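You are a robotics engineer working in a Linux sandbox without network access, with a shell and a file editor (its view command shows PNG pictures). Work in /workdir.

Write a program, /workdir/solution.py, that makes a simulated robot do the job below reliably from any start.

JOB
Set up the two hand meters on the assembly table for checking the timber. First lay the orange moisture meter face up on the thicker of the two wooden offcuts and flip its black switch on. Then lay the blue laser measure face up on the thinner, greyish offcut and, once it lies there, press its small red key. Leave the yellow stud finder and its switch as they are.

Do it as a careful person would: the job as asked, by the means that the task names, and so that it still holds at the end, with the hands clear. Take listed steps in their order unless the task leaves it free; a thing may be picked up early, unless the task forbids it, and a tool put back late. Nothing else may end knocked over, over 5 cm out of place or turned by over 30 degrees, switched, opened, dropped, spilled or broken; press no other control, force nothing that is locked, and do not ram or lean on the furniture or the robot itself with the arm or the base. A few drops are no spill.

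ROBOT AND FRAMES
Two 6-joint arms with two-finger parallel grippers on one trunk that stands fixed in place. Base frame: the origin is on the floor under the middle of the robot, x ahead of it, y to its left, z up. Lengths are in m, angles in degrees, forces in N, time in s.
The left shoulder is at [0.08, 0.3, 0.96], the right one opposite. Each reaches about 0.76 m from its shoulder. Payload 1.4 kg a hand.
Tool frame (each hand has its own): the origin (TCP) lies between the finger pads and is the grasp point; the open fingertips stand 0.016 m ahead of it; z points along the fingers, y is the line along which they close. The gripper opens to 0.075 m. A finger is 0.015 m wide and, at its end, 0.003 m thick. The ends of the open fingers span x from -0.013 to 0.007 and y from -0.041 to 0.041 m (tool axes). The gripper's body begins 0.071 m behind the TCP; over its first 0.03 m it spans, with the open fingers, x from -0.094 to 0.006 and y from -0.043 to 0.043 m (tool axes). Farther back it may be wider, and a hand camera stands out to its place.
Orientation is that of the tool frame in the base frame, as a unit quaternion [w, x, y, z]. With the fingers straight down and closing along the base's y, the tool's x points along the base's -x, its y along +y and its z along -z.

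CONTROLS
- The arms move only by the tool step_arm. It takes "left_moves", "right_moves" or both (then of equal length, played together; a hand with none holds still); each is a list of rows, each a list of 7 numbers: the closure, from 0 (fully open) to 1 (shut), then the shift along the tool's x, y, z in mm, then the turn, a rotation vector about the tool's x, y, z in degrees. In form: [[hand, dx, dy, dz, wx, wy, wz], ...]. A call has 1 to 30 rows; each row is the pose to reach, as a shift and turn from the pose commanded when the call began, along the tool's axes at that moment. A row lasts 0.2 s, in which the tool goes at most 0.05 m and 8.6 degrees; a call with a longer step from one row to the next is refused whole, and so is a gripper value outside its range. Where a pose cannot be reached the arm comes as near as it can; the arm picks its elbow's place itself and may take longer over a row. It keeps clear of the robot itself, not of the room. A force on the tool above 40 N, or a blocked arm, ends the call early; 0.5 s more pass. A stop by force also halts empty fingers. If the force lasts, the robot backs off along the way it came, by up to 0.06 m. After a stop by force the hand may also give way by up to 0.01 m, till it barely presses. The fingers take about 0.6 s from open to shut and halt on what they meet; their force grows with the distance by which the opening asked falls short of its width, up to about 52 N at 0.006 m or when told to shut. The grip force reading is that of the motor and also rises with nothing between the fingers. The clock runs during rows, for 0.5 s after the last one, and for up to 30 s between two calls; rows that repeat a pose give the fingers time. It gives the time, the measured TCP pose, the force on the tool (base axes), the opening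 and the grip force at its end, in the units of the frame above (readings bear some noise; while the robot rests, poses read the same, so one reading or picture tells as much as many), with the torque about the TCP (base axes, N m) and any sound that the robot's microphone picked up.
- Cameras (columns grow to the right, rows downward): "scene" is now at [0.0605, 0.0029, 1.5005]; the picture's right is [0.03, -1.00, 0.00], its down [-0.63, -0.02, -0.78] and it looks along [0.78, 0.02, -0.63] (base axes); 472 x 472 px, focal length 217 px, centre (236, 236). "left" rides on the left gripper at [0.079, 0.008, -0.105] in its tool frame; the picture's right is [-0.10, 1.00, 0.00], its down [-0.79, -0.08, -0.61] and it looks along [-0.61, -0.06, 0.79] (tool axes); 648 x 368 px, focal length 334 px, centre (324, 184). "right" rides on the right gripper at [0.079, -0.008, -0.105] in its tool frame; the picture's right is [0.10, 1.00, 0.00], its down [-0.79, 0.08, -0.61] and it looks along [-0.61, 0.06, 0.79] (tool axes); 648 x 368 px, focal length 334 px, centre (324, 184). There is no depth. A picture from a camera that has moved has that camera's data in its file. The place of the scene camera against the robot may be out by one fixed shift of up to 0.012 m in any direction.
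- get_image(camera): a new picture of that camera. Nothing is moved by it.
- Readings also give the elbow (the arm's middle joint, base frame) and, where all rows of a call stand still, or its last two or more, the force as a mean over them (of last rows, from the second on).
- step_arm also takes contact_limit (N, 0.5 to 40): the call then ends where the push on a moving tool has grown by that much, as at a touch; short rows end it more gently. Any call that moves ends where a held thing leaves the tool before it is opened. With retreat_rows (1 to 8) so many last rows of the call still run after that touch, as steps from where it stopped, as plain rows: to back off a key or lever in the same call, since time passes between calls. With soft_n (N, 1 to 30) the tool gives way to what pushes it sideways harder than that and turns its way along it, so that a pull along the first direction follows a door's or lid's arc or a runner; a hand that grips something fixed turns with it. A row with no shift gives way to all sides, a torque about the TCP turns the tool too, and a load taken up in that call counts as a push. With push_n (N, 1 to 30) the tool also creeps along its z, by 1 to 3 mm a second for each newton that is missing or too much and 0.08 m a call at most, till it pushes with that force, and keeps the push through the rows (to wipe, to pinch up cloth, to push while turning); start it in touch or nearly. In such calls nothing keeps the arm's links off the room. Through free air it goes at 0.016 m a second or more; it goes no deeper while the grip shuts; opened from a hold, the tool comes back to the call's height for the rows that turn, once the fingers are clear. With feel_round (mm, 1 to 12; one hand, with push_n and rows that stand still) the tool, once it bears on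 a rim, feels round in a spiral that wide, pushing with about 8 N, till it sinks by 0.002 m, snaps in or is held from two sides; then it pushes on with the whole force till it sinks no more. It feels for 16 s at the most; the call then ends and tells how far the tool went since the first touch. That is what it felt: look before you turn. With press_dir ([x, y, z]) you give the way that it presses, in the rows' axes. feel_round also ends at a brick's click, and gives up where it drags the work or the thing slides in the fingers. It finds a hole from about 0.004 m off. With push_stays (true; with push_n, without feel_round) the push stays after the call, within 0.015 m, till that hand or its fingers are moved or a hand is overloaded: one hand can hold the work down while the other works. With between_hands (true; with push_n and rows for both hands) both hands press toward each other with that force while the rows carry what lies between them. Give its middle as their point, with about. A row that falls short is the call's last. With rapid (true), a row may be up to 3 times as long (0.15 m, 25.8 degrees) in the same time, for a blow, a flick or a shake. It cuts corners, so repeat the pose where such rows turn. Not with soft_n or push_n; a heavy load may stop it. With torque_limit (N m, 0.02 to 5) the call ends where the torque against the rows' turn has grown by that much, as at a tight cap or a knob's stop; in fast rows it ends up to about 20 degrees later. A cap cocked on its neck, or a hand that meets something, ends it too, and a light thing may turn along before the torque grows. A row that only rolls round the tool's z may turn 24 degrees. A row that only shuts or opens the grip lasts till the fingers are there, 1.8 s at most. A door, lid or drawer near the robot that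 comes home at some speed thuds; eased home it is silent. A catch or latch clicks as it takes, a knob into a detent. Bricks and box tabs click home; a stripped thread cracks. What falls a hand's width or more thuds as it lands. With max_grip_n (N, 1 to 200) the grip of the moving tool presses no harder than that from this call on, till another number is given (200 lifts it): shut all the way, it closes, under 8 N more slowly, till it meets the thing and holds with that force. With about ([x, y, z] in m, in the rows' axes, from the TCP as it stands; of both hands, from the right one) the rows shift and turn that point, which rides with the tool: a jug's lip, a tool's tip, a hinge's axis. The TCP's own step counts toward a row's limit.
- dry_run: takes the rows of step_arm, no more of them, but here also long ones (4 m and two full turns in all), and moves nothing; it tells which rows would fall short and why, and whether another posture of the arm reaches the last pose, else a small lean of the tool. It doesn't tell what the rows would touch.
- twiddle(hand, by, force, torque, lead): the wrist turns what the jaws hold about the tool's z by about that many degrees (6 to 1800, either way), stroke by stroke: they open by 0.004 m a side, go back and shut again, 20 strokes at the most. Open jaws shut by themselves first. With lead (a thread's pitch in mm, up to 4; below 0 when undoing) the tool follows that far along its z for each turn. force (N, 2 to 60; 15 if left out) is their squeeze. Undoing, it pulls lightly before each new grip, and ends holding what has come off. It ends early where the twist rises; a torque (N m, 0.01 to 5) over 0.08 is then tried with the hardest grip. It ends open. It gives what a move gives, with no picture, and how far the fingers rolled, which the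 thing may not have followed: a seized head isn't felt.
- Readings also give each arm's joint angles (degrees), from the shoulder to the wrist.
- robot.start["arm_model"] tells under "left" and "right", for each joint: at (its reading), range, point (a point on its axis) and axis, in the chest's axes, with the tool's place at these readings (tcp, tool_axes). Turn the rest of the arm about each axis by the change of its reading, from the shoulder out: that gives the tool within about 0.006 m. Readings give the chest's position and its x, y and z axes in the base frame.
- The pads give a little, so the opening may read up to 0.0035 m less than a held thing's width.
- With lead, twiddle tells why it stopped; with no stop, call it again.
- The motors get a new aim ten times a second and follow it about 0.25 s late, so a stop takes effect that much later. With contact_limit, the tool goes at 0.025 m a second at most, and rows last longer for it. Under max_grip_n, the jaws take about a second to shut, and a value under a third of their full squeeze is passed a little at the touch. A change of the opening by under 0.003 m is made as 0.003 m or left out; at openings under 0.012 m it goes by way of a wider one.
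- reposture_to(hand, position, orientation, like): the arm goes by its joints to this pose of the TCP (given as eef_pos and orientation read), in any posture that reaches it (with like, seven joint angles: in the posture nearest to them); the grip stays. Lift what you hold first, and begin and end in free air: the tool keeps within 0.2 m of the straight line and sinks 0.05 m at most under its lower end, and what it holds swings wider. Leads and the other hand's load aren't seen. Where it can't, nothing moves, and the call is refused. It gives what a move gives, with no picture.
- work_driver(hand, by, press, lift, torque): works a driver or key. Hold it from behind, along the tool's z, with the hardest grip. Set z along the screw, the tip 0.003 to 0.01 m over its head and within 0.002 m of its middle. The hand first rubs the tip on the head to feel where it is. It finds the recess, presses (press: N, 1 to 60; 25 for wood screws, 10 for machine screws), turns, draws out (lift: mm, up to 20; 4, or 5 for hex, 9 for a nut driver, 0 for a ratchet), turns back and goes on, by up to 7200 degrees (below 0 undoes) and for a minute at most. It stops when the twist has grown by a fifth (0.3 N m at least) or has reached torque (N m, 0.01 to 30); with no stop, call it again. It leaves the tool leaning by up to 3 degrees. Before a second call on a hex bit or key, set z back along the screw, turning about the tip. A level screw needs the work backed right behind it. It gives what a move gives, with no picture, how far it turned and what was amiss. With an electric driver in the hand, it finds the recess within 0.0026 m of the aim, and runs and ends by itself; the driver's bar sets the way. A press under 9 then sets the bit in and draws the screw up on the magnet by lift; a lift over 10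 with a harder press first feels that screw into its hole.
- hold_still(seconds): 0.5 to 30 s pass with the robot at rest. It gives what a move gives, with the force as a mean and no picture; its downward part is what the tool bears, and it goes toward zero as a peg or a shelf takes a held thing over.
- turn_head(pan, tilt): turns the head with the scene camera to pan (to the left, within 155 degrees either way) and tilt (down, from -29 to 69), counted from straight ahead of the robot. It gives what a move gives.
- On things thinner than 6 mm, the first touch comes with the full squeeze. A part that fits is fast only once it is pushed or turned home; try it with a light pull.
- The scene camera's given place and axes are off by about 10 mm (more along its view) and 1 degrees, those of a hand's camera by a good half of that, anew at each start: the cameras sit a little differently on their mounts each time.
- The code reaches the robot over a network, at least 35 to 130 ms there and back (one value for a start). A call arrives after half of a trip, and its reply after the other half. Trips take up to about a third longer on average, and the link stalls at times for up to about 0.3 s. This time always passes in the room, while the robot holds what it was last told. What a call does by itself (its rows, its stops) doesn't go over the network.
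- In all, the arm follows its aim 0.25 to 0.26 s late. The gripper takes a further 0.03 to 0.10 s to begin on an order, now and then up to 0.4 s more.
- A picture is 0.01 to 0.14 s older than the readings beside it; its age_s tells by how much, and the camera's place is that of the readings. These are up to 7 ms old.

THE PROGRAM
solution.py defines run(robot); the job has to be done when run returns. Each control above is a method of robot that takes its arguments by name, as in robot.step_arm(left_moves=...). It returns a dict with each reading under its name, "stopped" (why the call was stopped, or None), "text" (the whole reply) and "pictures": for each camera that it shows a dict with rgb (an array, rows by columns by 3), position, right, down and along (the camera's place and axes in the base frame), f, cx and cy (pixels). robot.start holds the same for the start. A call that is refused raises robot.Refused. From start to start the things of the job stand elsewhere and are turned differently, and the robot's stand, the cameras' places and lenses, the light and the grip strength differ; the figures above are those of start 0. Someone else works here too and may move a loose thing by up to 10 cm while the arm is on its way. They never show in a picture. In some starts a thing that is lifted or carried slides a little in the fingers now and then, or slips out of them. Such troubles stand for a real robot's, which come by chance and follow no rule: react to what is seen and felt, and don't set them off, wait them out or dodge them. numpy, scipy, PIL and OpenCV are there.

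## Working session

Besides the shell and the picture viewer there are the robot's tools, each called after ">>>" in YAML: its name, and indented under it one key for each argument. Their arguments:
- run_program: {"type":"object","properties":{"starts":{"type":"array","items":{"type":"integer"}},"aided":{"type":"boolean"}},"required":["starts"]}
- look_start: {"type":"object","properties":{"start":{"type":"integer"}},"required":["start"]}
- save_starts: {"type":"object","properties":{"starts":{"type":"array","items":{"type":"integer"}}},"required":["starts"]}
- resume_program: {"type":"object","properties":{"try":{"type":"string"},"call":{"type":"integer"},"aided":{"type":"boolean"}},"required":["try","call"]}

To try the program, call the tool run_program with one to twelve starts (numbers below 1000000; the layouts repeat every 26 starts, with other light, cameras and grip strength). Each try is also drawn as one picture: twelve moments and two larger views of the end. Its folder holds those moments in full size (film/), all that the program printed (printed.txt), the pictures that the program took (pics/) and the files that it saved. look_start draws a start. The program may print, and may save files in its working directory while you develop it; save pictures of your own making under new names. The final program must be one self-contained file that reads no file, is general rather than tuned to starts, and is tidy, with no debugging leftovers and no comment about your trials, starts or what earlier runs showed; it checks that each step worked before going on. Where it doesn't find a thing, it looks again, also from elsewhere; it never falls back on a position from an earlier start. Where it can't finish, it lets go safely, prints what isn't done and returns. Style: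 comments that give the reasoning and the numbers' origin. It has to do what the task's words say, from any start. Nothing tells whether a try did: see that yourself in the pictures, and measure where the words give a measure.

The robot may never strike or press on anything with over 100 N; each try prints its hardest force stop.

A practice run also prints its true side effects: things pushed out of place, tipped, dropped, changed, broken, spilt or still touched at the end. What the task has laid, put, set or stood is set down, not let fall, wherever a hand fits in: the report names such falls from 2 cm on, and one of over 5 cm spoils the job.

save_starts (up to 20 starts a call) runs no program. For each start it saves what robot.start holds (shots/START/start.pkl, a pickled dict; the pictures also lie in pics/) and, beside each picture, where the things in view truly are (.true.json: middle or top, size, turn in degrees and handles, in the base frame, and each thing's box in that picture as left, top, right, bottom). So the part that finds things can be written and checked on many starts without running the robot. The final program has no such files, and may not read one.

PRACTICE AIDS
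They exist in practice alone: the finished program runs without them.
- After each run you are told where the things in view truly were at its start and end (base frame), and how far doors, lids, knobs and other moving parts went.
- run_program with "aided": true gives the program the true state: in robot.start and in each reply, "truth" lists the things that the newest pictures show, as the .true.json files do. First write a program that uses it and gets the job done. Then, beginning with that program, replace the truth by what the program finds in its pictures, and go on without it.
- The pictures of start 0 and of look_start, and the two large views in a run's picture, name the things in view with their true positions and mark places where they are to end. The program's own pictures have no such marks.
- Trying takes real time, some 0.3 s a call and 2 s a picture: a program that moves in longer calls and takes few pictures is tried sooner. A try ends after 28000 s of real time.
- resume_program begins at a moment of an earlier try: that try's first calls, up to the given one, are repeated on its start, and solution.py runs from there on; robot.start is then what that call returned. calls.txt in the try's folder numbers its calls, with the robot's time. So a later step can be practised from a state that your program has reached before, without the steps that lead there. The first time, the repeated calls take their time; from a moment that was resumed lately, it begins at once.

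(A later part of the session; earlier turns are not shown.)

>>> resume_program:
  try: "runs/044_start286"
  call: 21

```text
start 286: the program crashed; ended at 48 s after 0 calls; force stops 0; side effects: none; picture: runs/045_start286/film.png
truly, at the start (base frame, m): moisture meter middle [0.597, -0.01, 0.914], turned 62.0 degrees; stud offcut middle [0.58, -0.127, 0.919], turned 0.0 degrees; laser measure middle [0.551, 0.094, 0.914], turned 99.0 degrees; floor plank offcut middle [0.538, 0.264, 0.91], turned 176.0 degrees; stud finder middle [0.71, 0.063, 0.915], turned 0.0 degrees; smoke detector middle [0.61, -0.277, 0.918], turned -90.0 degrees; smoke detector battery cover middle [0.634, -0.277, 0.939], turned to -0.0 degrees (shut 0.0, open 110.0); wire nut middle [0.536, -0.287, 0.687], turned -73.0 degrees; wire nut middle [0.537, -0.325, 0.687], turned -104.0 degrees; wire nut middle [0.534, -0.251, 0.687], turned -81.0 degrees; nine volt battery middle [0.571, -0.481, 0.908], turned -70.0 degrees; wire nut middle [0.534, -0.219, 0.687], turned -90.0 degrees; dry cell middle [0.557, -0.166, 0.681], turned -89.0 degrees; batteries drawer middle [0.654, -0.2, 0.7], slid to 0.0 (shut 0.0, open 0.34); dry cell middle [0.558, -0.023, 0.681], turned -86.0 degrees; dust cloth middle [0.624, 0.549, 0.902], its own corners [[0.494, 0.666, 0.901], [0.505, 0.427, 0.902], [0.747, 0.437, 0.901], [0.735, 0.672, 0.901]], 100% lying open
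truly, at the end (base frame, m): stud offcut middle [0.58, -0.127, 0.919], turned 0.0 degrees; laser measure middle [0.617, 0.161, 0.914], turned 99.0 degrees; floor plank offcut middle [0.538, 0.264, 0.91], turned 176.0 degrees; stud finder middle [0.71, 0.063, 0.915], turned 0.0 degrees; smoke detector middle [0.61, -0.277, 0.918], turned -90.0 degrees; nine volt battery middle [0.571, -0.481, 0.908], turned -70.0 degrees; batteries drawer middle [0.654, -0.2, 0.7], slid to 0.0 (shut 0.0, open 0.34); new bulb middle [0.85, -0.08, 0.983], turned -90.0 degrees
truly, parts that move: smoke detector battery cover turns from 0 (shut) to 110 (open) degrees: -0 at the start, -0 to -0 on the way, -0 at the end; batteries drawer slides from 0 (shut) to 340 (open) mm: 0 at the start, 0 to 0 on the way, 0 at the end
Traceback (most recent call last):
  File "solution.py", line 1864, in run
    try: _run(_R(robot))
         ~~~~^^^^^^^^^^^
  File "solution.py", line 1783, in run
    job = Job(robot)
  File "solution.py", line 1834, in f
    r = g(*a, **k)
  File "solution.py", line 1396, in __init__
    self.arms = [Arm(robot, hand) for hand in HANDS]
                 ~~~^^^^^^^^^^^^^
  File "solution.py", line 1198, in __init__
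    self.open_pictures = [robot.start["pictures"][hand]]
                          ~~~~~~~~~~~~~~~~~~~~~~~^^^^^^
KeyError: 'left'
```

```bash
cd /workdir/dev && ls && wc -l p1.py p2.py p3.py p4.py && cat build.py && cat c3.py && cat lg.sh
```

```text
__pycache__
base0.py
build.py
c1.py
c2.py
c3.py
cams.pkl
cl.py
close.pkl
dbg.py
dbg2.py
fit0.py
fo.pkl
fo2.pkl
hov.py
hv.py
inj.py
inj_tail.py
k0.py
k1.py
keep.pkl
kin.py
lg.sh
mont.py
mounts.pkl
mt.pkl
mt.py
mt1.pkl
mt2.pkl
oc.pkl
oc.py
oc1.pkl
oc2.pkl
oc3.pkl
oc4.pkl
old
p1.py
p2.py
p3.py
p4.py
rec.py
same.py
sol.py
t1.py
t10.py
t11.py
t12.py
t13.py
t14.py
t2.py
t20.py
t21.py
t22.py
t23.py
t24.py
t25.py
t3.py
t30.py
t31.py
t32.py
t33.py
t34.py
t35.py
t36.py
t37.py
t38.py
t39.py
t4.py
t40.py
t41.py
t42.py
t43.py
t44.py
t45.py
t46.py
t47.py
t48.py
t49.py
t5.py
t50.py
t51.py
t52.py
t53.py
t54.py
t55.py
t56.py
t57.py
t58.py
t59.py
t6.py
t60.py
t61.py
t61.txt
t62.py
t63.py
t64.py
t65.py
t66.py
t66.txt
t67.py
t68.py
t7.py
t7.txt
t70.py
t70.txt
t71.py
t72.py
t73.py
t74.py
t75.py
t76.py
t77.py
t8.py
t9.py
tv.py
vision.py
xp.py
  822 p1.py
   76 p2.py
  277 p3.py
  628 p4.py
 1803 total
import sys,os
D='/workdir/dev/'
s=''.join(open(D+f).read() for f in('p1.py','p2.py','p3.py','p4.py') if os.path.exists(D+f))
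open(D+'sol.py','w').write(s)
if len(sys.argv)>1:
    open('/workdir/solution.py','w').write(s+(open(D+sys.argv[1]).read() if sys.argv[1]!='final' else ''))
def edit(f,*pairs):
    s=open(f).read()
    for a,b in pairs:
        assert s.count(a)==1,(s.count(a),a)
        s=s.replace(a,b)
    open(f,'w').write(s)
if __name__=='__main__':
  edit('p1.py',
('''        self.kinds[(abs(self.normals[:, 1]) > 0.9) & (x''','''        self.kinds[flank & (x'''),
('''        top = self.normals[:, 2] > 0.9
''','''        top, flank = self.normals[:, 2] > 0.9, abs(self.normals[:, 1]) > 0.9
'''),
('''(0.120, 0.048, 0.028), (0.0188, 0.0412, 0.0182), (''','''(0.120, 0.048, 0.028), (0.0188, 0.0412, 0.0182),
                            ('''),
('''(0.115, 0.050, 0.028), (0.0131, 0.0434, 0.0191), (''','''(0.115, 0.050, 0.028), (0.0131, 0.0434, 0.0191),
                           ('''),
('''    grid = np.stack(np.meshgrid(np.arange(low[0], high[0], 0.0005), np.arange(low[1], high[1], 0.0005), meter.size[2]), -1)
''','''    grid = np.stack(np.meshgrid(*[np.arange(low[k], high[k], 0.0005) for k in (0, 1)], meter.size[2]), -1)
'''))
  edit('p3.py',
('''            options.append(Route(total.flat[k], arm, picks[grip], openings[grip], grips.width, grips.held[grip], goals[goal]))
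''','''            options.append(Route(total.flat[k], arm, picks[grip], openings[grip], grips.width, grips.held[grip],
                                 goals[goal]))
'''),
('''        grips.costs[:] += crowding(clearance(grips.held, finger_points(grips.width), boxes_of(name, np.eye(4))[1:]) - 0.002)
''','''        control = boxes_of(name, np.eye(4))[1:]
        grips.costs[:] += crowding(clearance(grips.held, finger_points(grips.width), control) - 0.002)
'''),
('''        return best_route(world, name, movers, grips, spots @ shifted(meter.rolled(45 * side), (0, -0.016 * side, 0)), costs)
''','''        tipping = shifted(meter.rolled(45 * side), (0, -0.016 * side, 0))
        return best_route(world, name, movers, grips, spots @ tipping, costs)
'''),
('''    plan = max(((arm, heading) for arm in movers for heading in (0, 180)), key=lambda plan: len(pinch_range(world, *plan)))
''','''    plans = [(arm, heading) for arm in movers for heading in (0, 180)]
    plan = max(plans, key=lambda plan: len(pinch_range(world, *plan)))
'''),
('''    grips, second_pick = flat_grips(name), 8
''','''    grips, second_pick = flat_grips(name), 8  # a second pick costs as much as a clearly awkward grip
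'''),
('''# ---------------------------------------------------------------- planning
''','''# ---------------------------------------------------------------- planning

# The things lie near the end of the arms' reach, so grips and places are chosen together, by least cost. Costs are
# squares of deviations from the ideal, each scaled so that 1 is a mild nuisance; what cannot be done is infinite.
'''))
  edit('p4.py',
('''ROUNDS, SETBACKS = 24, 6  # the job needs five to seven rounds; it is given up after this many, or so many setbacks in a row
''','''ROUNDS = 24       # an undisturbed job needs five to seven
SETBACKS = 6      # so many in a row, and the job is given up
'''),
('''            if quality < 0.4 - 0.05 * min(self.setbacks, 2) or any(on_top(pose, found[other], -0.03) for other in OFFCUTS if other in found):
''','''            taken = any(on_top(pose, found[other], -0.03) for other in OFFCUTS if other in found)
            if taken or quality < 0.4 - 0.05 * min(self.setbacks, 2):
'''),
('''            self.front = min(apply(pose, lattice([-1, 1], [-1, 1], [0]) * half)[:, 0].min() for pose, half in obstacles(found))
''','''            corners = lattice([-1, 1], [-1, 1], [0])
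            self.front = min(apply(pose, corners * half)[:, 0].min() for pose, half in obstacles(found))
'''),
('''        return pose[2, 2] > 0.995 and abs(pose[2, 3] - TABLE_Z - OFFCUTS[BASES[name]].height) < 0.008 \\
            and on_top(pose, base, 0.005) and (name in self.operated or on_top(pose, base, 0.015) and on_top(control, base, 0.01))
''','''        level = pose[2, 2] > 0.995 and abs(pose[2, 3] - TABLE_Z - OFFCUTS[BASES[name]].height) < 0.008
        if name in self.operated:
            return level and on_top(pose, base, 0.005)
        return level and on_top(pose, base, 0.015) and on_top(control, base, 0.01)
'''))
for d in "$@"; do echo "== $d"; grep -E "OFFCUTS|CHECK|LEVER|DIGITS|SETBACK|!!|END|lay_aside$|touch_down<f" $d/log.txt | cut -c1-130 | sed "s/  */ /g;s/touch_down<f n4 lift -1.2 miss/td/;s/ D 0.*//;s/ None.*//;s/(0\..*//" | tr "\n" ";"; echo; done
```

```bash
cd /workdir/dev && sed -n 1,420p p4.py
```

```text
# ---------------------------------------------------------------- moving an arm

METER_WEIGHT = 1.7  # N, as a meter loads the arm
GIVE = 0.0075       # m that the outstretched arm sinks for each newton, from the joints' stiffness


class Setback(Exception):
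    """A step did not go as expected; the robot draws back and looks at the table afresh."""


class Arm:
    """One arm. The poses that it takes and gives are true ones, that is, corrected for the error of its readings."""

    def __init__(self, robot, hand):
        self.robot, self.hand, self.reply = robot, hand, robot.start
        self.aim, self.aim_known = self.reading(), True  # the pose last commanded, from which the next rows count
        self.error = np.eye(4)                           # the true tool frame in the one that is read
        self.opening, self.lift = OPEN_GAP, 0.0          # the gap and the upward pull (N) last commanded
        self.parked = False
        # The camera's pose in the tool frame, as given and as measured in the pictures of the wide open fingers.
        self.open_pictures = [robot.start["pictures"][hand]]
        self.given_mount = self.mount = inv(self.reading()) @ camera_frame(self.open_pictures[0])

    def reading(self):
        w, x, y, z = self.reply[f"{self.hand}_orientation"]
        return frame(Rotation.from_quat([x, y, z, w]).as_matrix(), self.reply[f"{self.hand}_eef_pos"])

    def pose(self):
        return self.reading() @ self.error

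    def gap(self):
        return self.reply[f"{self.hand}_finger_gap"]

    def miss(self, target):
        return np.linalg.norm((self.pose() - target)[:3, 3])

    def angles(self, pose):
        return joints(self.hand, pose @ inv(self.error))[0]

    def strain(self, poses):
        return strain(self.hand, poses @ inv(self.error))

    def bearing(self, point):
        """Direction of the point from the shoulder."""
        return np.degrees(np.arctan2(*(point - shoulder(self.hand))[1::-1]))

    def play(self, aims):
        """Send the aims as rows, within the limits of 0.05 m, 8.6 degrees and 30 rows; returns what the replies said."""
        poses = []
        for aim in aims:
            poses += line(poses[-1] if poses else self.aim, aim, 0.045, 8.0)
        said = ""
        for first in range(0, len(poses), 30):
            batch = poses[first:first + 30]
            steps = np.array([difference(self.aim, pose) for pose in batch])
            rows = np.c_[np.full(len(batch), 1 - self.opening / OPEN_GAP), 1000 * steps[:, :3], np.degrees(steps[:, 3:])]
            self.reply = self.robot.step_arm(**{f"{self.hand}_moves": rows.tolist()})
            self.aim, self.parked = batch[-1], False
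            said += self.reply["text"]
            if self.reply["stopped"] or "out of reach" in self.reply["text"]:
                self.aim, self.lift, self.aim_known = self.reading(), 0.0, False
                raise Setback(self.reply["stopped"] or f"the {self.hand} arm fell short")
        return said

    def follow(self, path, lift=0.0):
        """Go through the poses, a row each, and end pulling upward with `lift` newtons.

        Friction holds each joint short of its aim, so a joint that has more than 0.1 degrees (0.0017 rad) to go is
        aimed beyond by its play. The force readings are too rough to press by; but the joints are springs, so a
        known force comes from aiming off by its torques over their stiffness.
        """
        now, aims = joints(self.hand, self.reading())[0], []
        for pose, force in zip(path, np.linspace(self.lift, lift, len(path) + 1)[1:]):
            wanted = self.angles(pose)
            aim = wanted + PLAY * np.clip((wanted - now) / 0.0017, -1, 1)
            now = np.clip(now, aim - PLAY, aim + PLAY)
            heights = np.array([tool_at(self.hand, wanted + 1e-4 * unit)[2, 3] for unit in np.eye(6)])
            aim += force * (heights - tool_at(self.hand, wanted)[2, 3]) / 1e-4 / STIFFNESS
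            # The aim must itself be a pose that the arm can take: elbow not straight, wrist short of its stops.
            aim[2], aim[3:] = max(aim[2], FOREARM_BEND + 0.12), aim[3:].clip(-WRIST_RANGE - 0.06, WRIST_RANGE + 0.06)
            aims.append(tool_at(self.hand, aim))
        self.lift = lift
        return self.play(aims + aims[-1:])

    def go(self, *stops, step=0.03, degrees=5.5, lift=0.0):
        """Move through the stops along straight lines."""
        path = [self.pose()]
        for stop in stops:
            path += line(path[-1], stop, step, degrees)
        return self.follow(path[1:], lift)

    def arc(self, start, end):
        """Poses from start to end with all joints turning evenly, which never leaves their range."""
        a, b = self.angles(start), self.angles(end)
        count = max(len(line(start, end, 0.035, 6.0)), 2)
        return [tool_at(self.hand, a + (b - a) * k / count) @ self.error for k in range(1, count + 1)]

    def folded(self, pose):
        """Waiting pose in the same direction as the given one, 0.16 m above the table and short of its edge."""
        swing = np.degrees(self.angles(pose)[0])
        return tool(shoulder(self.hand) + turn("z", swing) @ (0.31, 0, 0.10), swing, 20)

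    def travel(self, target, boxes):
        """Move through free air to the target, arching over the things as far as need be."""
        start = self.pose()
        lead = self.arc(start, self.folded(target)) if self.parked else []
        start, options = (lead or [start])[-1], []
        for rise in (0, 0.03, 0.06):
            stops = [raised(start, rise), raised(target, rise)]
            stops = [start] + [stop for stop in stops if rise and np.isfinite(self.strain(stop))] + [target]
            path = [pose for a, b in zip(stops, stops[1:]) for pose in self.arc(a, b)]
            # Room counts up to 0.012 m; beyond that the lowest arch wins.
            options.append((min(hand_clearance(np.array(path), self.opening, boxes).min(), 0.012) - 0.03 * rise, path))
        self.follow(lead + max(options, key=lambda option: option[0])[1])

    def set_opening(self, opening):
        self.opening = opening
        self.play([self.aim] * 2)

    def anchor(self, pose):
        """Name a pose outright. Rows only count from the last aim, which is unknown once a call has ended early."""
        x, y, z, w = Rotation.from_matrix(pose[:3, :3]).as_quat()
        try:
            self.reply = self.robot.reposture_to(hand=self.hand, position=pose[:3, 3].tolist(), orientation=[w, x, y, z],
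                                                 like=list(self.reply[f"{self.hand}_joint angles"]))
        except self.robot.Refused:
            return
        if not self.reply["stopped"]:
            self.aim, self.aim_known = pose, True

    def park(self, boxes):
        """Swing the arm out to its side, clear of the table and of the head camera's view."""
        if self.parked:
            return
        side = HANDS[self.hand]
        if self.pose()[2, 3] < TABLE_Z:  # hanging in front of the table: come up well short of its edge
            self.go(tool((0.31, 0.3 * side, 1.0), 0, 0), step=0.04)
        else:
            self.travel(self.folded(self.pose()), boxes)
        self.opening, rest = OPEN_GAP, tool((0.24, 0.47 * side, 1.0), 45 * side, 0)
        self.follow(self.arc(self.pose(), rest))
        if not self.aim_known or self.miss(rest) > 0.02:
            self.anchor(rest @ inv(self.error))
        self.parked = True

    def view(self):
        """A picture from the hand, with the fingers masked. Each one taken with open fingers improves the mount."""
        picture = self.robot.get_image(camera=self.hand)["pictures"][self.hand]
        if self.gap() > OPEN_GAP - 0.001:
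            self.open_pictures.append(picture)
            self.mount = fit_mount(self.open_pictures, self.given_mount)
        view = View(picture, self.pose() @ self.mount)
        for points in (finger(FINGER_HULL, -1, self.gap()), finger(FINGER_HULL, 1, self.gap()), PALM):
            view.cover(apply(self.pose(), points), 3)
        view.classify()
        return view

    def silhouette(self):
        """Point clouds that enclose the hand, the forearm and the upper arm."""
        ball = rounded_box((0.12, 0.12, 0.12), 0.06, 0)
        wrist, elbow = apply(self.pose(), -WRIST_TO_TCP) + ball, self.reply[f"{self.hand}_elbow"] + ball
        hand = apply(self.pose(), np.vstack([finger_points(self.gap()), HAND_POINTS]))
        return [np.vstack(pair) for pair in ((hand, wrist), (wrist, elbow), (elbow, shoulder(self.hand) + ball))]

    def level(self, meter, pose, height):
        """Take the error of the readings from a meter that was seen in this pose and must lie flat at this height.

        Returns the meter's pose as it follows from the new error. The readings are out by 6 degrees or so at
        the most, which makes 0.017 m from wrist to fingertips. If they would have to be out by 1.4 times that,
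        the meter leans on something, and all stays as it was.
        """
        reading = self.reading()
        raw = reading @ inv(self.pose()) @ pose
        axis = 1 + np.argmax(np.abs(raw[2, 1:3]))  # its face or, if it has fallen over, a side is up
        tilt = np.cross(raw[:3, axis] * np.sign(raw[2, axis]), UP)
        if np.linalg.norm(tilt) > np.radians(8.5):
            return pose
        change = about(reading[:3, 3], Rotation.from_rotvec(tilt).as_matrix())
        rise = height - apply(change @ raw, meter.hull)[:, 2].min()
        if abs(rise) > 0.024:
            return pose
        change = shifted(change, rise * UP)
        self.error = inv(reading) @ change @ reading
        return change @ raw

    def withdraw(self, distance=APPROACH):
        self.go(backed(self.pose(), distance), step=0.018)

    def relax(self):
        """Take the push off, so that the arm does not spring when the fingers open."""
        self.follow([self.pose()] * 3)


# ---------------------------------------------------------------- the job

HEAD_POSES = (3, 48), (-22, 48), (28, 48)  # pan and tilt toward the middle of the work area, then to either side
OVERRUN = 6.0     # the lever is led this far beyond its stop, to make up for the give of wrist and pads
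HOLD_DOWN = 8.0   # N; the lever is stiff enough to tip the light meter over unless that is pressed onto the wood
KEY_PUSH = 7.0    # N on top of what aiming past the key's top gives; enough for its spring, and harmless to the meter
DIGITS = 0.06     # the least contrast of digits on the display; a blank one shows only the camera's grain
ROUNDS = 24       # an undisturbed job needs five to seven
SETBACKS = 6      # so many in a row, and the job is given up


def on_top(pose, base_pose, margin):
    """Whether the middle of a meter lies over the offcut, at least the margin inside its rim."""
    return (np.abs(apply(inv(base_pose), pose[:3, 3])[:2]) < OFFCUT_HALF - margin).all()


def lifted(view, pose, offcut):
    """Where a meter that seems to lie on the table is, if it really lies as high as the offcut's top."""
    middle = apply(pose, 0.02 * UP)  # of what shows of it, which is mostly its face
    return shifted(pose, view.along_ray(middle, middle[2] + offcut.height))


class Job:
    def __init__(self, robot):
        self.robot = robot
        self.arms = [Arm(robot, hand) for hand in HANDS]
        self.world, self.portraits = {}, {}  # each thing's pose, and each offcut's portrait
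        self.scene_shift = np.zeros(3)       # how far the head camera's places differ from a hand camera's
        self.front = None                    # x of the nearest thing as first found: the table reaches at least so far
        self.view = None                     # the newest picture from a hand in which a meter was measured
        self.operated, self.key_tried = set(), False
        self.setbacks = 0                    # in a row

    # ---- seeing

    def scene_view(self):
        picture = self.robot.get_image(camera="scene")["pictures"]["scene"]
        view = View(picture, shifted(camera_frame(picture), self.scene_shift))
        for arm in self.arms:
            for points in arm.silhouette():
                view.cover(points, 1)
        view.classify()
        return view

    def overviews(self):
        """Pictures of the work area: from the head, turned several ways, then from each hand."""
        for pan, tilt in HEAD_POSES:
            self.robot.turn_head(pan=pan, tilt=tilt)
            yield self.scene_view(), True
        for arm in self.arms:
            side = HANDS[arm.hand]
            arm.travel(tool((0.37, 0.22 * side, 1.06), -25 * side, 20), obstacles(self.world))
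            view = arm.view()
            arm.park(obstacles(self.world))
            yield view, False

    def spot_offcuts(self, view, meters):
        """The offcuts' poses, or nothing unless both are seen.

        They are searched for once and then followed by their portraits, which works with a meter on top, too. Bare, an
        offcut matches its portrait by 0.65 or more; a meter hides and shades so much that only half of that may be left.
        In a search an offcut scores 0.75 or more and a patch of table up to 0.6; the bar drops if nothing is found.
        """
        poses = {}
        for name, (detail, seen) in self.portraits.items():
            pose, match = follow_offcut(view, OFFCUTS[name], self.world[name], detail, seen)
            loaded = any(on_top(lifted(view, meter, OFFCUTS[name]), pose, 0.0) for meter in meters)
            if match > (0.15 if loaded else 0.5):
                poses[name] = pose
        if len(poses) < len(OFFCUTS):
            poses, quality = find_offcuts(view, poses)
            if quality < 0.68 - 0.05 * min(self.setbacks, 3):
                return {}
        for name, pose in poses.items():
            if pose is not self.world.get(name):
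                self.world[name], self.portraits[name] = pose, portrait(view, OFFCUTS[name], pose)
        return poses

    def spot(self, view, from_head, found):
        """Add what this picture shows to the things found so far."""
        meters = {name: find_meter(view, METERS[name], TABLE_Z, 0.002, WORK_MIDDLE, WORK_SPREAD) for name in BASES}
        meters = {name: pose for name, pose in meters.items() if pose is not None}
        for name, pose in meters.items():
            view.cover(apply(pose, METERS[name].hull), 2)
        if from_head and not found:
            found.update(self.spot_offcuts(view, meters.values()))
        if not found:
            return
        # One picture does not tell height: a meter that would lie over an offcut at that offcut's height is on it.
        for name, pose in meters.items():
            for base, offcut in OFFCUTS.items():
                if on_top(lifted(view, pose, offcut), found[base], 0.0):
                    meters[name] = lifted(view, pose, offcut)
            found.setdefault(name, meters[name])
        # These two matter only as obstacles. The stud finder is in the way only between the offcuts, and looking
        # nowhere else keeps the yellow dust cloth from passing for it.
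        if from_head:
            right, left = sorted(found[base][1, 3] for base in OFFCUTS)
            finder = find_meter(view, METERS[FINDER], TABLE_Z, 0.002, (WORK_MIDDLE[0], (left + right) / 2),
                                (WORK_SPREAD[0], (left - right) / 2 + 0.02))
            for name, pose in ((FINDER, finder), (DETECTOR, find_detector(view, found[THICK][:3, 3]))):
                if pose is not None:
                    found.setdefault(name, pose)

    def survey(self):
        """Find everything afresh, with both arms out of the way."""
        for arm in self.arms:
            arm.park(obstacles(self.world))
        found = {}
        for view, from_head in self.overviews():
            self.spot(view, from_head, found)
            missing = [name for name in (THICK, THIN, MOISTURE, LASER) if name not in found]
            if not missing:
                break
        else:
            raise Setback(f"the {missing[0]} is not in sight")
        self.world = found
        if self.front is None:
            corners = lattice([-1, 1], [-1, 1], [0])
            self.front = min(apply(pose, corners * half)[:, 0].min() for pose, half in obstacles(found))

    def look(self, arm, name, measure, tolerance):
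        """Measure the meter from the hand, and shift the whole scene to agree with what this hand sees.

        A shift within the tolerance is put down to the cameras' error; a larger one means that the meter was moved.
        """
        view, meter, expected, error = arm.view(), METERS[name], self.world[name], arm.error
        seen = measure(view, meter, expected)
        if seen is None:
            raise Setback(f"the {name} is not where it was seen before")
        floors = TABLE_Z + np.array([0] + [offcut.height for offcut in OFFCUTS.values()])
        pose = arm.level(meter, seen, floors[np.argmin(np.abs(floors - apply(expected, meter.hull)[:, 2].min()))])
        view.pose = pose @ inv(seen) @ view.pose
        shift = (apply(pose, meter.middle) - apply(expected, meter.middle)) * (1, 1, 0)
        if np.linalg.norm(shift) > tolerance:
            arm.error = error
            raise Setback(f"the {name} has been moved")
        self.view, self.world[name] = view, pose
        if abs(pose[2, 3] - expected[2, 3]) < 0.005 and pose[2, 2] > 0.999:  # it lies as the head camera supposed
            self.scene_shift += shift
            self.front += shift[0]
            for other in self.world.keys() - {name}:
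                self.world[other] = shifted(self.world[other], shift)

    def come_up(self, arm, name):
        """Look at the whole meter from the hand.

        Head and hand can disagree by 0.05 m, mostly through the readings' tilt. If the shift is larger and a fresh
        survey does not cure it, it is their error after all, so the tolerance widens with each setback.
        """
        arm.opening = OPEN_GAP
        arm.travel(look_pose(self.world, name, arm), obstacles(self.world))
        self.look(arm, name, survey_meter, 0.055 + 0.025 * self.setbacks)

    def line_up(self, arm, name, local):
        """Bring the tool to a pose in the meter's frame, measuring the meter again from there.

        The readings' error changes with posture, so only a look from close by is good to a few millimetres.
        A miss of up to 0.006 m is made up on the way in.
        """
        arm.travel(self.world[name] @ local, obstacles(self.world))
        for _ in range(3):
            self.look(arm, name, track_meter, 0.02)
            if arm.miss(self.world[name] @ local) < 0.006:
                break
            arm.go(self.world[name] @ local, step=0.015)
        if arm.miss(self.world[name] @ local) > 0.015:
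            raise Setback(f"the arm cannot line up with the {name}")

    # ---- moving a meter

    def pick(self, arm, name, route):
        """Come down round the meter and close on it. Asking for 0.009 m less than its width gives the full squeeze."""
        arm.opening = route.opening
        self.line_up(arm, name, backed(route.pick, APPROACH))
        target = self.world[name] @ route.pick
        arm.go(backed(target, 0.04), target, step=0.014)
        if arm.miss(target) > 0.01:
            raise Setback(f"the fingers did not come down round the {name}")
        arm.set_opening(route.width - 0.009)
        if not -0.004 < arm.gap() - route.width < 0.008:
            raise Setback(f"the fingers did not get the {name}")

    def check_hold(self, arm, name):
        """Empty fingers close to the gap that they were told."""
        if arm.gap() < arm.opening + 0.003:
            raise Setback(f"the {name} slipped out")

    def hover(self, arm, name, start, end, grip):
        """Carry the meter from its place at the tool pose `start` to just over its place at `end`."""
        path = carry_path(self.world, name, arm, start, end, grip)
        if path is None:
            raise Setback(f"the arm cannot lift the {name} high enough")
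        (up, over), load = path, METER_WEIGHT
        for _ in range(3):  # friction may hold the loaded arm low; pull harder until it is really up
            arm.go(up, step=0.015, lift=load)
            self.check_hold(arm, name)
            sag = up[2, 3] - arm.pose()[2, 3]
            if sag < 0.006:
                break
            load += sag / GIVE
        if sag > HEADROOM / 2:
            raise Setback(f"the {name} did not come up")
        arm.go(over, step=0.02, degrees=4, lift=load)
        self.check_hold(arm, name)

    def touch_down(self, arm, name, end):
        """Let the meter down and press it on lightly; returns whether it rests at the height of its place.

        Aimed 0.008 m lower and relieved of the load, the hand would sink about 0.015 m through free air. If it stays
        nearly the thin offcut's thickness too high, something else is in the way.
        """
        arm.go(end, step=0.005, lift=METER_WEIGHT)
        self.check_hold(arm, name)
        arm.follow([shifted(end, -0.002 * k * UP) for k in (1, 2, 3, 4)], lift=-1.2)
        return -0.012 < arm.pose()[2, 3] - end[2, 3] < 0.017

    def release(self, arm):
        arm.relax()
        arm.set_opening(min(arm.gap() + 0.018, OPEN_GAP))
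        arm.withdraw()

    def lay_on_offcut(self, arm, name, end, grip):
        """Touch down on the offcut if it is still under the hovering meter; returns whether it was.
```

```bash
cd /workdir/dev && sed -n 420,640p p4.py; cat dbg.py
```

```text
        It may have been moved since the survey. Two clear long edges in the hand's picture settle that. If they
        do not show, the meter itself feels for wood 0.028 m to either side of its place, a little more than half
        its width, so that it is never let go on a rim.
        """
        base = self.world[BASES[name]]
        view = arm.view()
        view.cover(apply(arm.pose() @ inv(grip), METERS[name].hull), 8)
        shift, strength = check_offcut(view, OFFCUTS[BASES[name]], base)
        if strength > 0.55:
            return self.touch_down(arm, name, shifted(end, shift))
        start = end
        for side in (-1, 1):
            beside = shifted(end, 0.028 * side * base[:3, 1])
            if can_deliver(self.world, name, arm, start, beside, grip):
                self.hover(arm, name, start, beside, grip)
                if not self.touch_down(arm, name, beside):
                    return False
                start = beside
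        self.hover(arm, name, start, end, grip)
        return self.touch_down(arm, name, end)

    def lay_aside(self, arm, name, end, grip):
        """Touch down on the table, well away from the offcut, which may lie 0.1 m to any side of where it was.

        That, half the offcut's width and room for the meter make 0.18 m. With the hand empty, the next survey
        can see where the offcut has gone.
        """
        base = BASES[name]
        pose, _ = follow_offcut(self.scene_view(), OFFCUTS[base], self.world[base], *self.portraits[base])
        spots, costs = table_spots({**self.world, base: pose}, name, self.front)
        costs += ((0.18 - np.abs(apply(inv(self.world[base]), spots[:, :3, 3])[:, 1])).clip(0) / 0.03) ** 2
        for _ in range(3):
            start = shifted(arm.pose(), max(end[2, 3] - arm.pose()[2, 3], 0) * UP)
            spot = best_goal(self.world, name, arm, start, grip, spots, costs)
            if spot is None:
                break
            end = spot @ grip
            self.hover(arm, name, start, end, grip)
            if self.touch_down(arm, name, end):
                return
            costs[np.linalg.norm((spots - spot)[:, :2, 3], axis=1) < 0.06] = np.inf
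        raise Setback(f"there is no free place for the {name}")

    def relocate(self, arm, name, route):
        """Carry the meter along its route and set it down."""
        base, grip = BASES[name], route.grip
        on_base = inv(self.world[base]) @ route.goal  # the looks while picking shift the scene, and the goal with it
        self.pick(arm, name, route)
        goal = self.world[base] @ on_base
        end = goal @ grip
        self.hover(arm, name, self.world[name] @ route.pick, end, grip)
        arrived = (self.lay_on_offcut(arm, name, end, grip) if on_top(goal, self.world[base], 0)
                   else self.touch_down(arm, name, end))
        if not arrived:
            self.lay_aside(arm, name, end, grip)
        self.world[name] = arm.pose() @ inv(grip)
        self.release(arm)
        if not arrived:
            del self.portraits[base]  # it may be of a mere patch of table, so the offcut is searched for afresh
            raise Setback(f"the {name}'s place was not as it had been seen")

    # ---- working the controls

    def work_lever(self, arm, heading, lean):
        """Pinch the lever, press the meter down through it and turn the hand about the hinge.

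        A push against the lever would only slide the meter along. The hand cannot tilt through the whole throw of 50
        degrees, so it goes in strokes of up to 30, where it can between tilts of 24 and 54 degrees.
        """
        tilts = pinch_range(self.world, arm, heading)
        if len(tilts) < 2:
            raise Setback("the switch is out of reach")
        low = max(tilts[0], min(24, tilts[-1] - 30))
        longest = min(tilts[-1] - low, 30)
        self.line_up(arm, MOISTURE, backed(pinch(heading, low + 3, 0), 0.05))
        meter, clear = self.world[MOISTURE], 0.034  # an opening that leaves 0.01 m on either side of the lever
        count = int(np.ceil((LEVER_THROW + OVERRUN - lean) / longest))
        for left in range(count, 0, -1):
            stroke = min((LEVER_THROW + OVERRUN - lean) / left, longest + 1)
            start = meter @ pinch(heading, low + stroke if heading == 0 else low, lean)
            arm.opening = clear
            if left == count:
                arm.go(backed(start, 0.035), step=0.015, degrees=4)
            arm.go(start, step=0.01, degrees=4)
            arm.set_opening(0.006)  # 0.0076 m less than the lever's width: the full squeeze
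            if abs(arm.gap() - LEVER_SIZE[1]) > 0.004:
                raise Setback("the fingers did not get the switch")
            held = inv(meter) @ arm.pose()
            arm.follow([meter @ held] * 3, lift=-HOLD_DOWN)
            angles = np.linspace(0, stroke, int(stroke / 2.5) + 2)[1:]
            arm.follow([meter @ about(LEVER_PIVOT, turn("y", angle)) @ held for angle in angles], lift=-HOLD_DOWN)
            lean += np.degrees(Rotation.from_matrix((inv(meter) @ arm.pose() @ inv(held))[:3, :3]).as_rotvec()[1])
            arm.relax()
            arm.set_opening(clear)
        arm.withdraw(0.04)

    def flip_switch(self, arm, heading):
        """Work the lever until it is seen at its far stop.

        A picture tells its lean to about 2 degrees. Short strokes lose a little each, so a second pass may be needed.
        If it seems slightly short even after a third, the picture is at fault and not the lever.
        """
        lean = lever_lean(self.view, self.world[MOISTURE])
        for _ in range(3):
            if lean < LEVER_THROW - 2:
                self.work_lever(arm, heading, lean)
                self.come_up(arm, MOISTURE)
                lean = lever_lean(self.view, self.world[MOISTURE])
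        if lean < LEVER_THROW - 7:
            raise Setback("the switch did not go over")
        self.operated.add(MOISTURE)

    def press_key(self, arm, local):
        """Press the key with the shut fingertips; a click or digits on the display show that it took.

        It is not pressed again if an interrupted try has already lit the display.
        """
        if not (self.key_tried and digit_contrast(self.view, METERS[LASER], self.world[LASER]) > DIGITS):
            self.line_up(arm, LASER, backed(local, 0.05))
            arm.opening = 0.0
            arm.go(self.world[LASER] @ shifted(local, 0.012 * UP), step=0.012)
            self.look(arm, LASER, track_meter, 0.02)  # a last look from just above, as the key is only 0.018 m across
            target, self.key_tried = self.world[LASER] @ local, True
            said = arm.go(shifted(target, 0.01 * UP), target, step=0.004)
            said += arm.follow([shifted(target, -0.003 * UP)] * 6, lift=-KEY_PUSH)
            arm.follow([target] * 3 + [shifted(target, 0.006 * UP)])
            arm.withdraw()
            self.come_up(arm, LASER)
            if "click" not in said and digit_contrast(self.view, METERS[LASER], self.world[LASER]) < DIGITS:
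                raise Setback("the key did not take")
        self.operated.add(LASER)

    # ---- the order of things

    def laid(self, name):
        """Whether the meter lies face up on its offcut, level within 6 degrees.

        While its control is still to be worked, that has to be well over the wood too, or the push would tip it.
        """
        pose, base = self.world[name], self.world[BASES[name]]
        control = pose @ frame(pos=LEVER_PIVOT if name == MOISTURE else KEY_TOP)
        level = pose[2, 2] > 0.995 and abs(pose[2, 3] - TABLE_Z - OFFCUTS[BASES[name]].height) < 0.008
        if name in self.operated:
            return level and on_top(pose, base, 0.005)
        return level and on_top(pose, base, 0.015) and on_top(control, base, 0.01)

    def next_move(self, name, movers):
        """The arm for the meter's next move and a function that makes it, or None."""
        if self.laid(name):
            planner, work = (plan_switch, self.flip_switch) if name == MOISTURE else (plan_key, self.press_key)
            plan = planner(self.world, movers)
            if plan:
                return plan[0], partial(work, *plan)
            if planner(self.world, self.arms):  # the other hand can work it where it lies
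                return None
        route = plan_move(self.world, name, self.front, self.arms, movers)
        return route and (route.arm, partial(self.relocate, route.arm, name, route))

    def advance(self, name):
        """Make the meter's next move, planned again once the hand that is to make it has had its own look."""
        move = self.next_move(name, self.arms)
        nearest = min(self.arms, key=lambda arm: abs(arm.bearing(self.world[name][:3, 3])))
        for arm in sorted(self.arms, key=lambda arm: arm is not (move[0] if move else nearest)):
            self.come_up(arm, name)
            move = self.next_move(name, [arm])
            if move:
                return move[1]()
            arm.park(obstacles(self.world))
        raise Setback(f"no hand can reach the {name}")

    def let_go(self):
        """Set down whatever a hand still holds, and draw the hands back."""
        for arm in self.arms:
            pose = arm.pose()
            if arm.gap() > arm.opening + 0.003:
                if arm.gap() > 0.02:  # a meter, not the lever; the soft arm yields if the meter lands early
                    arm.go(shifted(pose, (TABLE_Z + GRIP_HEIGHT - pose[2, 3]) * UP), step=0.005)
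                self.release(arm)
            elif not arm.parked and TABLE_Z < pose[2, 3] < 1.0:
                arm.withdraw()

    def undone(self):
        """The meters that are not yet set up, in the order that the job asks for."""
        return [name for name in BASES if not (name in self.operated and self.laid(name))]


def run(robot):
    job = Job(robot)
    for _ in range(ROUNDS):
        try:
            job.let_go()
            job.survey()
            if not job.undone():
                return
            job.advance(job.undone()[0])
            job.setbacks = 0
        except (Setback, robot.Refused) as setback:
            print(f"Setback: {setback}.")
            job.setbacks += 1
            if job.setbacks == SETBACKS:
                break
    for step in (job.let_go, job.survey):
        try:
            step()
        except (Setback, robot.Refused) as setback:
            print(f"While stopping: {setback}.")
    for name in job.undone():
        print(f"Not done: the {name} is not set up on the {BASES[name]}.")


# ======== development logging ========
import pickle as _pk, time as _tm, traceback as _tb
np.set_printoptions(precision=1, suppress=True, linewidth=200)
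_LOG = open("log.txt", "w"); _REC = []; _TR = {}; _N = [0]; _J = []
_NM = {'moisture meter': MOISTURE, 'laser measure': LASER, 'stud finder': FINDER, 'stud offcut': THICK, 'floor plank offcut': THIN, 'smoke detector': DETECTOR}
def _p(*a): print(*a, file=_LOG, flush=True)
def _tr(n):
    t = _TR.get(n)
    return '' if t is None else 'T[%.3f %.3f %.3f y%.0f t%s]' % (*t['centre'], wrap((t.get('yaw') or 0) + (0 if 'offcut' in n else 90)), t.get('tilt'))
def _ps(P): return '(%.3f %.3f %.3f y%.0f up %.0f)' % (*P[:3, 3], yaw_of(P), np.degrees(np.arccos(np.clip(P[2, 2], -1, 1))))
class _R:
    def __init__(s, r): s.r = r; s.start = r.start; s.Refused = r.Refused
    def __getattr__(s, k):
        def f(**kw):
            r = getattr(s.r, k)(**kw); _N[0] += 1; st = None
            if k == 'get_image':
                for t in r.get('truth') or []: _TR[_NM.get(t['name'], t['name'])] = t
                j = _J[0]; a = {x.hand: x for x in j.arms}.get(kw['camera'])
                st = dict(world=dict(j.world), shift=j.scene_shift.copy(), who=[x.name for x in _tb.extract_stack()[-7:-1]], arm=a and dict(pose=a.pose(), mount=a.mount, gap=a.gap(), reading=a.reading()))
            _REC.append((_N[0], k, kw, r, st))
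            snd = [l.strip() for l in r['text'].split('\n') if 'heard' in l]
            if r.get('stopped') or snd: _p('      !!', _N[0], r.get('stopped'), snd)
            return r
        return f
def _wrap(cls, name, after=None, before=None):
    g = globals()[name] if cls is None else getattr(cls, name)
    def f(*a, **k):
        if before: before(*a, **k)
        r = g(*a, **k)
        if after: after(r, *a, **k)
        return r
    if cls is None: globals()[name] = f
    else: setattr(cls, name, f)
def _fol(r, s, path, lift=0.0):
    m = s.pose(); d = (m - path[-1])[:3, 3] * 1000
    _p('      #%d %s %s n%d lift %.1f miss' % (_N[0], s.hand[0], _tb.extract_stack()[-3].name + '<' + _tb.extract_stack()[-4].name, len(path), lift), d, 'D %.3f gap %.1f' % (joints(s.hand, s.reading())[1], s.gap() * 1000))
_wrap(Arm, 'follow', _fol)
_wrap(Arm, 'set_opening', lambda r, s, o: _p('      #%d grip %.0f -> %.1f' % (_N[0], o * 1000, s.gap() * 1000)))
_wrap(Job, 'survey', lambda r, s: _p('SURVEY #%d shift' % _N[0], s.scene_shift * 1000, *['\n   %s %s %s' % (n[:5], _ps(P), _tr(n)) for n, P in s.world.items()]))
def _rt(r, *a, **k):
    if r is None: return _p('  plan None')
    _p('  plan cost %.1f' % r.cost, r.arm.hand, 'grip', r.grip[:3, 3] * 1000, 'tilt %.0f lean %.0f' % (np.degrees(np.arcsin(r.grip[0, 2])), np.degrees(np.arcsin(np.clip(r.grip[2, 1], -1, 1)))), 'skew %.0f open %.0f goal' % (np.degrees(np.linalg.norm(difference(r.pick, r.grip)[3:])), r.opening * 1000), _ps(r.goal))
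_wrap(None, 'plan_move', _rt)
_wrap(None, 'refine_meter', lambda r, *a, **k: _p('    fit #%d q %.2f seen %.2f' % (_N[0], r[1], r[2]), _ps(r[0])))
_wrap(None, 'find_offcuts', lambda r, *a, **k: _p('    OFFCUTS q %.2f' % r[1], *[_ps(P) for P in r[0].values()]))
_wrap(None, 'follow_offcut', lambda r, v, o, P, *a, **k: _p('    follow q %.2f' % r[1], (r[0] - P)[:2, 3] * 1000))
_wrap(None, 'check_offcut', lambda r, v, o, P: _p('    CHECK #%d q %.2f' % (_N[0], r[1]), r[0][:2] * 1000, _ps(P), _tr(THICK if o.height > .03 else THIN)))
_wrap(None, 'digit_contrast', lambda r, *a: _p('  DIGITS %.2f' % r))
_wrap(None, 'lever_lean', lambda r, *a, **k: _p('  LEVER', r, _TR.get(MOISTURE, {}).get('now'), _TR.get('moisture meter switch', {}).get('now')))
_wrap(Job, 'look', lambda r, s, a, n, *x, **k: _p('    look', _ps(s.world[n]), _tr(n), 'E', (a.pose() - a.reading())[:3, 3] * 1000, Rotation.from_matrix(a.pose()[:3, :3] @ a.reading()[:3, :3].T).as_rotvec(degrees=True)))
_wrap(Arm, 'anchor', lambda r, s, P: _p('      ANCHOR #%d' % _N[0], s.aim_known, (s.reading() - P)[:3, 3] * 1000))
def _si(s, m): Exception.__init__(s, m); _p('SETBACK #%d' % _N[0], m, _tr(MOISTURE), _tr(LASER))
Setback.__init__ = _si
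_wrap(Job, '__init__', lambda r, s, *a: _J.append(s))
for _n in ('pick', 'touch_down', 'lay_aside', 'work_lever', 'press_key'): _wrap(Job, _n, None, lambda *a, _n=_n, **k: _p('  >>', _n))
_run = run
def run(robot):
    t = _tm.process_time()
    try: _run(_R(robot))
    finally:
        _p('END cpu %.0f' % (_tm.process_time() - t)); _pk.dump((robot.start, _REC), open('rec.pkl', 'wb'))
```

```bash
cd /workdir/dev && grep -n "def track_meter" -A48 p1.py; grep -n "def pinch" -A22 p3.py
```

```text
485:def track_meter(view, meter, expected):
486-    """The meter as seen from close by; None if it is not about where it was.
487-
488-    From this low, glare can whiten its whole face, so a fair fit at the old place is enough unless a
489-    clearly better one is found elsewhere.
490-    """
491-    pose, agreement, seen = refine_meter(view, meter, expected, 0.005, 1.2)
492-    if agreement < 0.7 and expected[2, 2] > 0.99:
493-        rival = find_meter(view, meter, expected[2, 3], 0.005, expected[:3, 3], 0.13)
494-        if rival is not None:
495-            if abs(wrap(yaw_of(rival) - yaw_of(expected))) > 90:
496-                rival = rival @ flat(0, 0, 0, 180)
497-            rival, rival_agreement, _ = refine_meter(view, meter, rival, 0.005, 1.2)
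498-            if rival_agreement > agreement + 0.15:
499-                pose, agreement = rival, rival_agreement
500-    return pose if agreement > 0.33 and seen > 0.3 and abs(wrap(yaw_of(pose) - yaw_of(expected))) < 15 else None
501-
502-
503-def lever_lean(view, pose):
504-    """Lean of the moisture meter's lever whose outline best follows the picture's dark-to-light edges.
505-
506-    Only a view from 20 degrees or more off the meter's axis tells it; end-on the outline hardly changes.
507-    """
508-    slopes, local = slopes_of(view.logs.mean(2)), inv(view.pose) @ pose
509-    shifts = lattice(*[np.arange(-3, 3.1, 0.5)] * 2, [0])[:, None, :2]
510-    leans, scores = np.arange(-LEVER_THROW, LEVER_THROW + 1), []
511-    for lean in leans:
512-        points, normals = outline(view, local, lever_points(lean), 1.5)
513-        rise = (sample(slopes, view.pixels(apply(local, points)) + shifts) * normals).sum(2)
514-        scores.append((np.tanh(rise / 0.2).mean(1) - 0.004 * (shifts[:, 0] ** 2).sum(1)).max())
515-    return leans[np.argmax(scores)]
516-
517-
518-def digit_contrast(view, meter, pose):
519-    """How much darker than their surroundings any thin marks on the display are (log brightness).
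520-
521-    The display is resampled in steps of 0.0005 m; a mark is anything dark and under 9 steps wide.
522-    """
523-    low, high = meter.display[0] + 0.003, meter.display[-1] - 0.003
524-    grid = np.stack(np.meshgrid(*[np.arange(low[k], high[k], 0.0005) for k in (0, 1)], meter.size[2]), -1)
525-    shade = sample(view.logs.mean(2), view.project(apply(pose, grid[:, :, 0])))
526-    return np.percentile(cv2.morphologyEx(shade, cv2.MORPH_BLACKHAT, np.ones((9, 9), np.uint8)), 90)
527-
528-
529-# ---------------------------------------------------------------- the hand in its own camera
530-
531-# One finger in the tool frame (mm, y counted from its pad): the rim that the camera sees, and a hull round all of it.
532-OPEN_GAP = 0.075
533-FINGER_RIM = np.array([(-20.5, 0, -6.5), (-12.4, 0, 3.6), (-3, 0, 13), (5, 0, 13.3), (7, 2.5, 14), (7, 5.2, 0),
109:def pinch(heading, tilt, lean):
110-    """Tool pose in the meter's frame that holds the lever at this lean."""
111-    return tool(LEVER_PIVOT + turn("y", lean) @ (PINCH_RADIUS * UP), heading, tilt)
112-
113-
114-def offcut_goals(world, name, arms):
115-    """Places for the meter on its offcut, with costs that favour the middle, no overhang and a switch in reach."""
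116-    base = BASES[name]
117-    states = lattice(np.arange(-0.05, 0.051, 0.0125), [0], np.arange(0, 360, 10.0))
118-    local = flat_poses(np.c_[states[:, :2], np.full(len(states), OFFCUTS[base].height), states[:, 2]])
119-    extent = np.abs(body_points(name) @ np.swapaxes(local[:, :3, :3], 1, 2) + local[:, None, :3, 3])[..., :2].max(1)
120-    costs = (extent + 0.012 - OFFCUT_HALF).clip(0).sum(1) / 0.006 + (states[:, 0] / 0.035) ** 2
121-    goals = world[base] @ local
122-    if name == MOISTURE:
123-        pinches = np.array([[pinch(heading, tilt, 0) for tilt in PINCH_TILTS] for heading in (0, 180)])
124-        tilts = np.max([(arm.strain(goals[:, None, None] @ pinches) < 1).sum(2).max(1) for arm in arms], 0)
125-        costs = costs + np.where(tilts > 2, ((8 - tilts).clip(0) / 1.5) ** 2, np.inf)
126-    return goals, costs
127-
128-
129-def table_spots(world, name, front):
130-    """Free places on the table between the offcuts, well behind `front`, with costs that favour the roomy ones."""
131-    ys = sorted(world[base][1, 3] for base in OFFCUTS)
--
239:def pinch_range(world, arm, heading):
240-    """Tool tilts at which the hand can hold the lever, at either end of its throw."""
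241-    poses = world[MOISTURE] @ np.array([[pinch(heading, tilt, lean) for tilt in PINCH_TILTS]
242-                                        for lean in (-LEVER_THROW, LEVER_THROW)])
243-    boxes = obstacles(world, MOISTURE) + boxes_of(MOISTURE, world[MOISTURE])[:1] + [TABLE]
244-    return PINCH_TILTS[((arm.strain(poses) < 5) & (clearance(poses, HAND_POINTS, boxes) > 0.008)).all(0)]
245-
246-
247-def plan_switch(world, movers):
248-    """The arm, and its heading in the meter's frame, that allow the longest strokes, or None."""
249-    plans = [(arm, heading) for arm in movers for heading in (0, 180)]
250-    plan = max(plans, key=lambda plan: len(pinch_range(world, *plan)))
251-    return plan if len(pinch_range(world, *plan)) > 2 else None
252-
253-
254-def plan_key(world, movers):
255-    """The arm, and its pose in the laser measure's frame, that put the shut fingertips on the key, or None."""
256-    key, options = apply(world[LASER], KEY_TOP), []
257-    for arm in movers:
258-        for aside, tilt, _ in lattice(np.arange(-30, 31, 15), np.arange(22, 62, 4), [0]):
259-            pose = tool(key, arm.bearing(key) + aside, tilt) @ frame(pos=-FINGERTIP)
260-            room = clearance(shifted(pose, -0.005 * UP), HAND_POINTS, obstacles(world) + [TABLE])
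261-            cost = arm.strain(pose) + arm.strain(backed(pose, 0.05)) + crowding(room - 0.005) \
```

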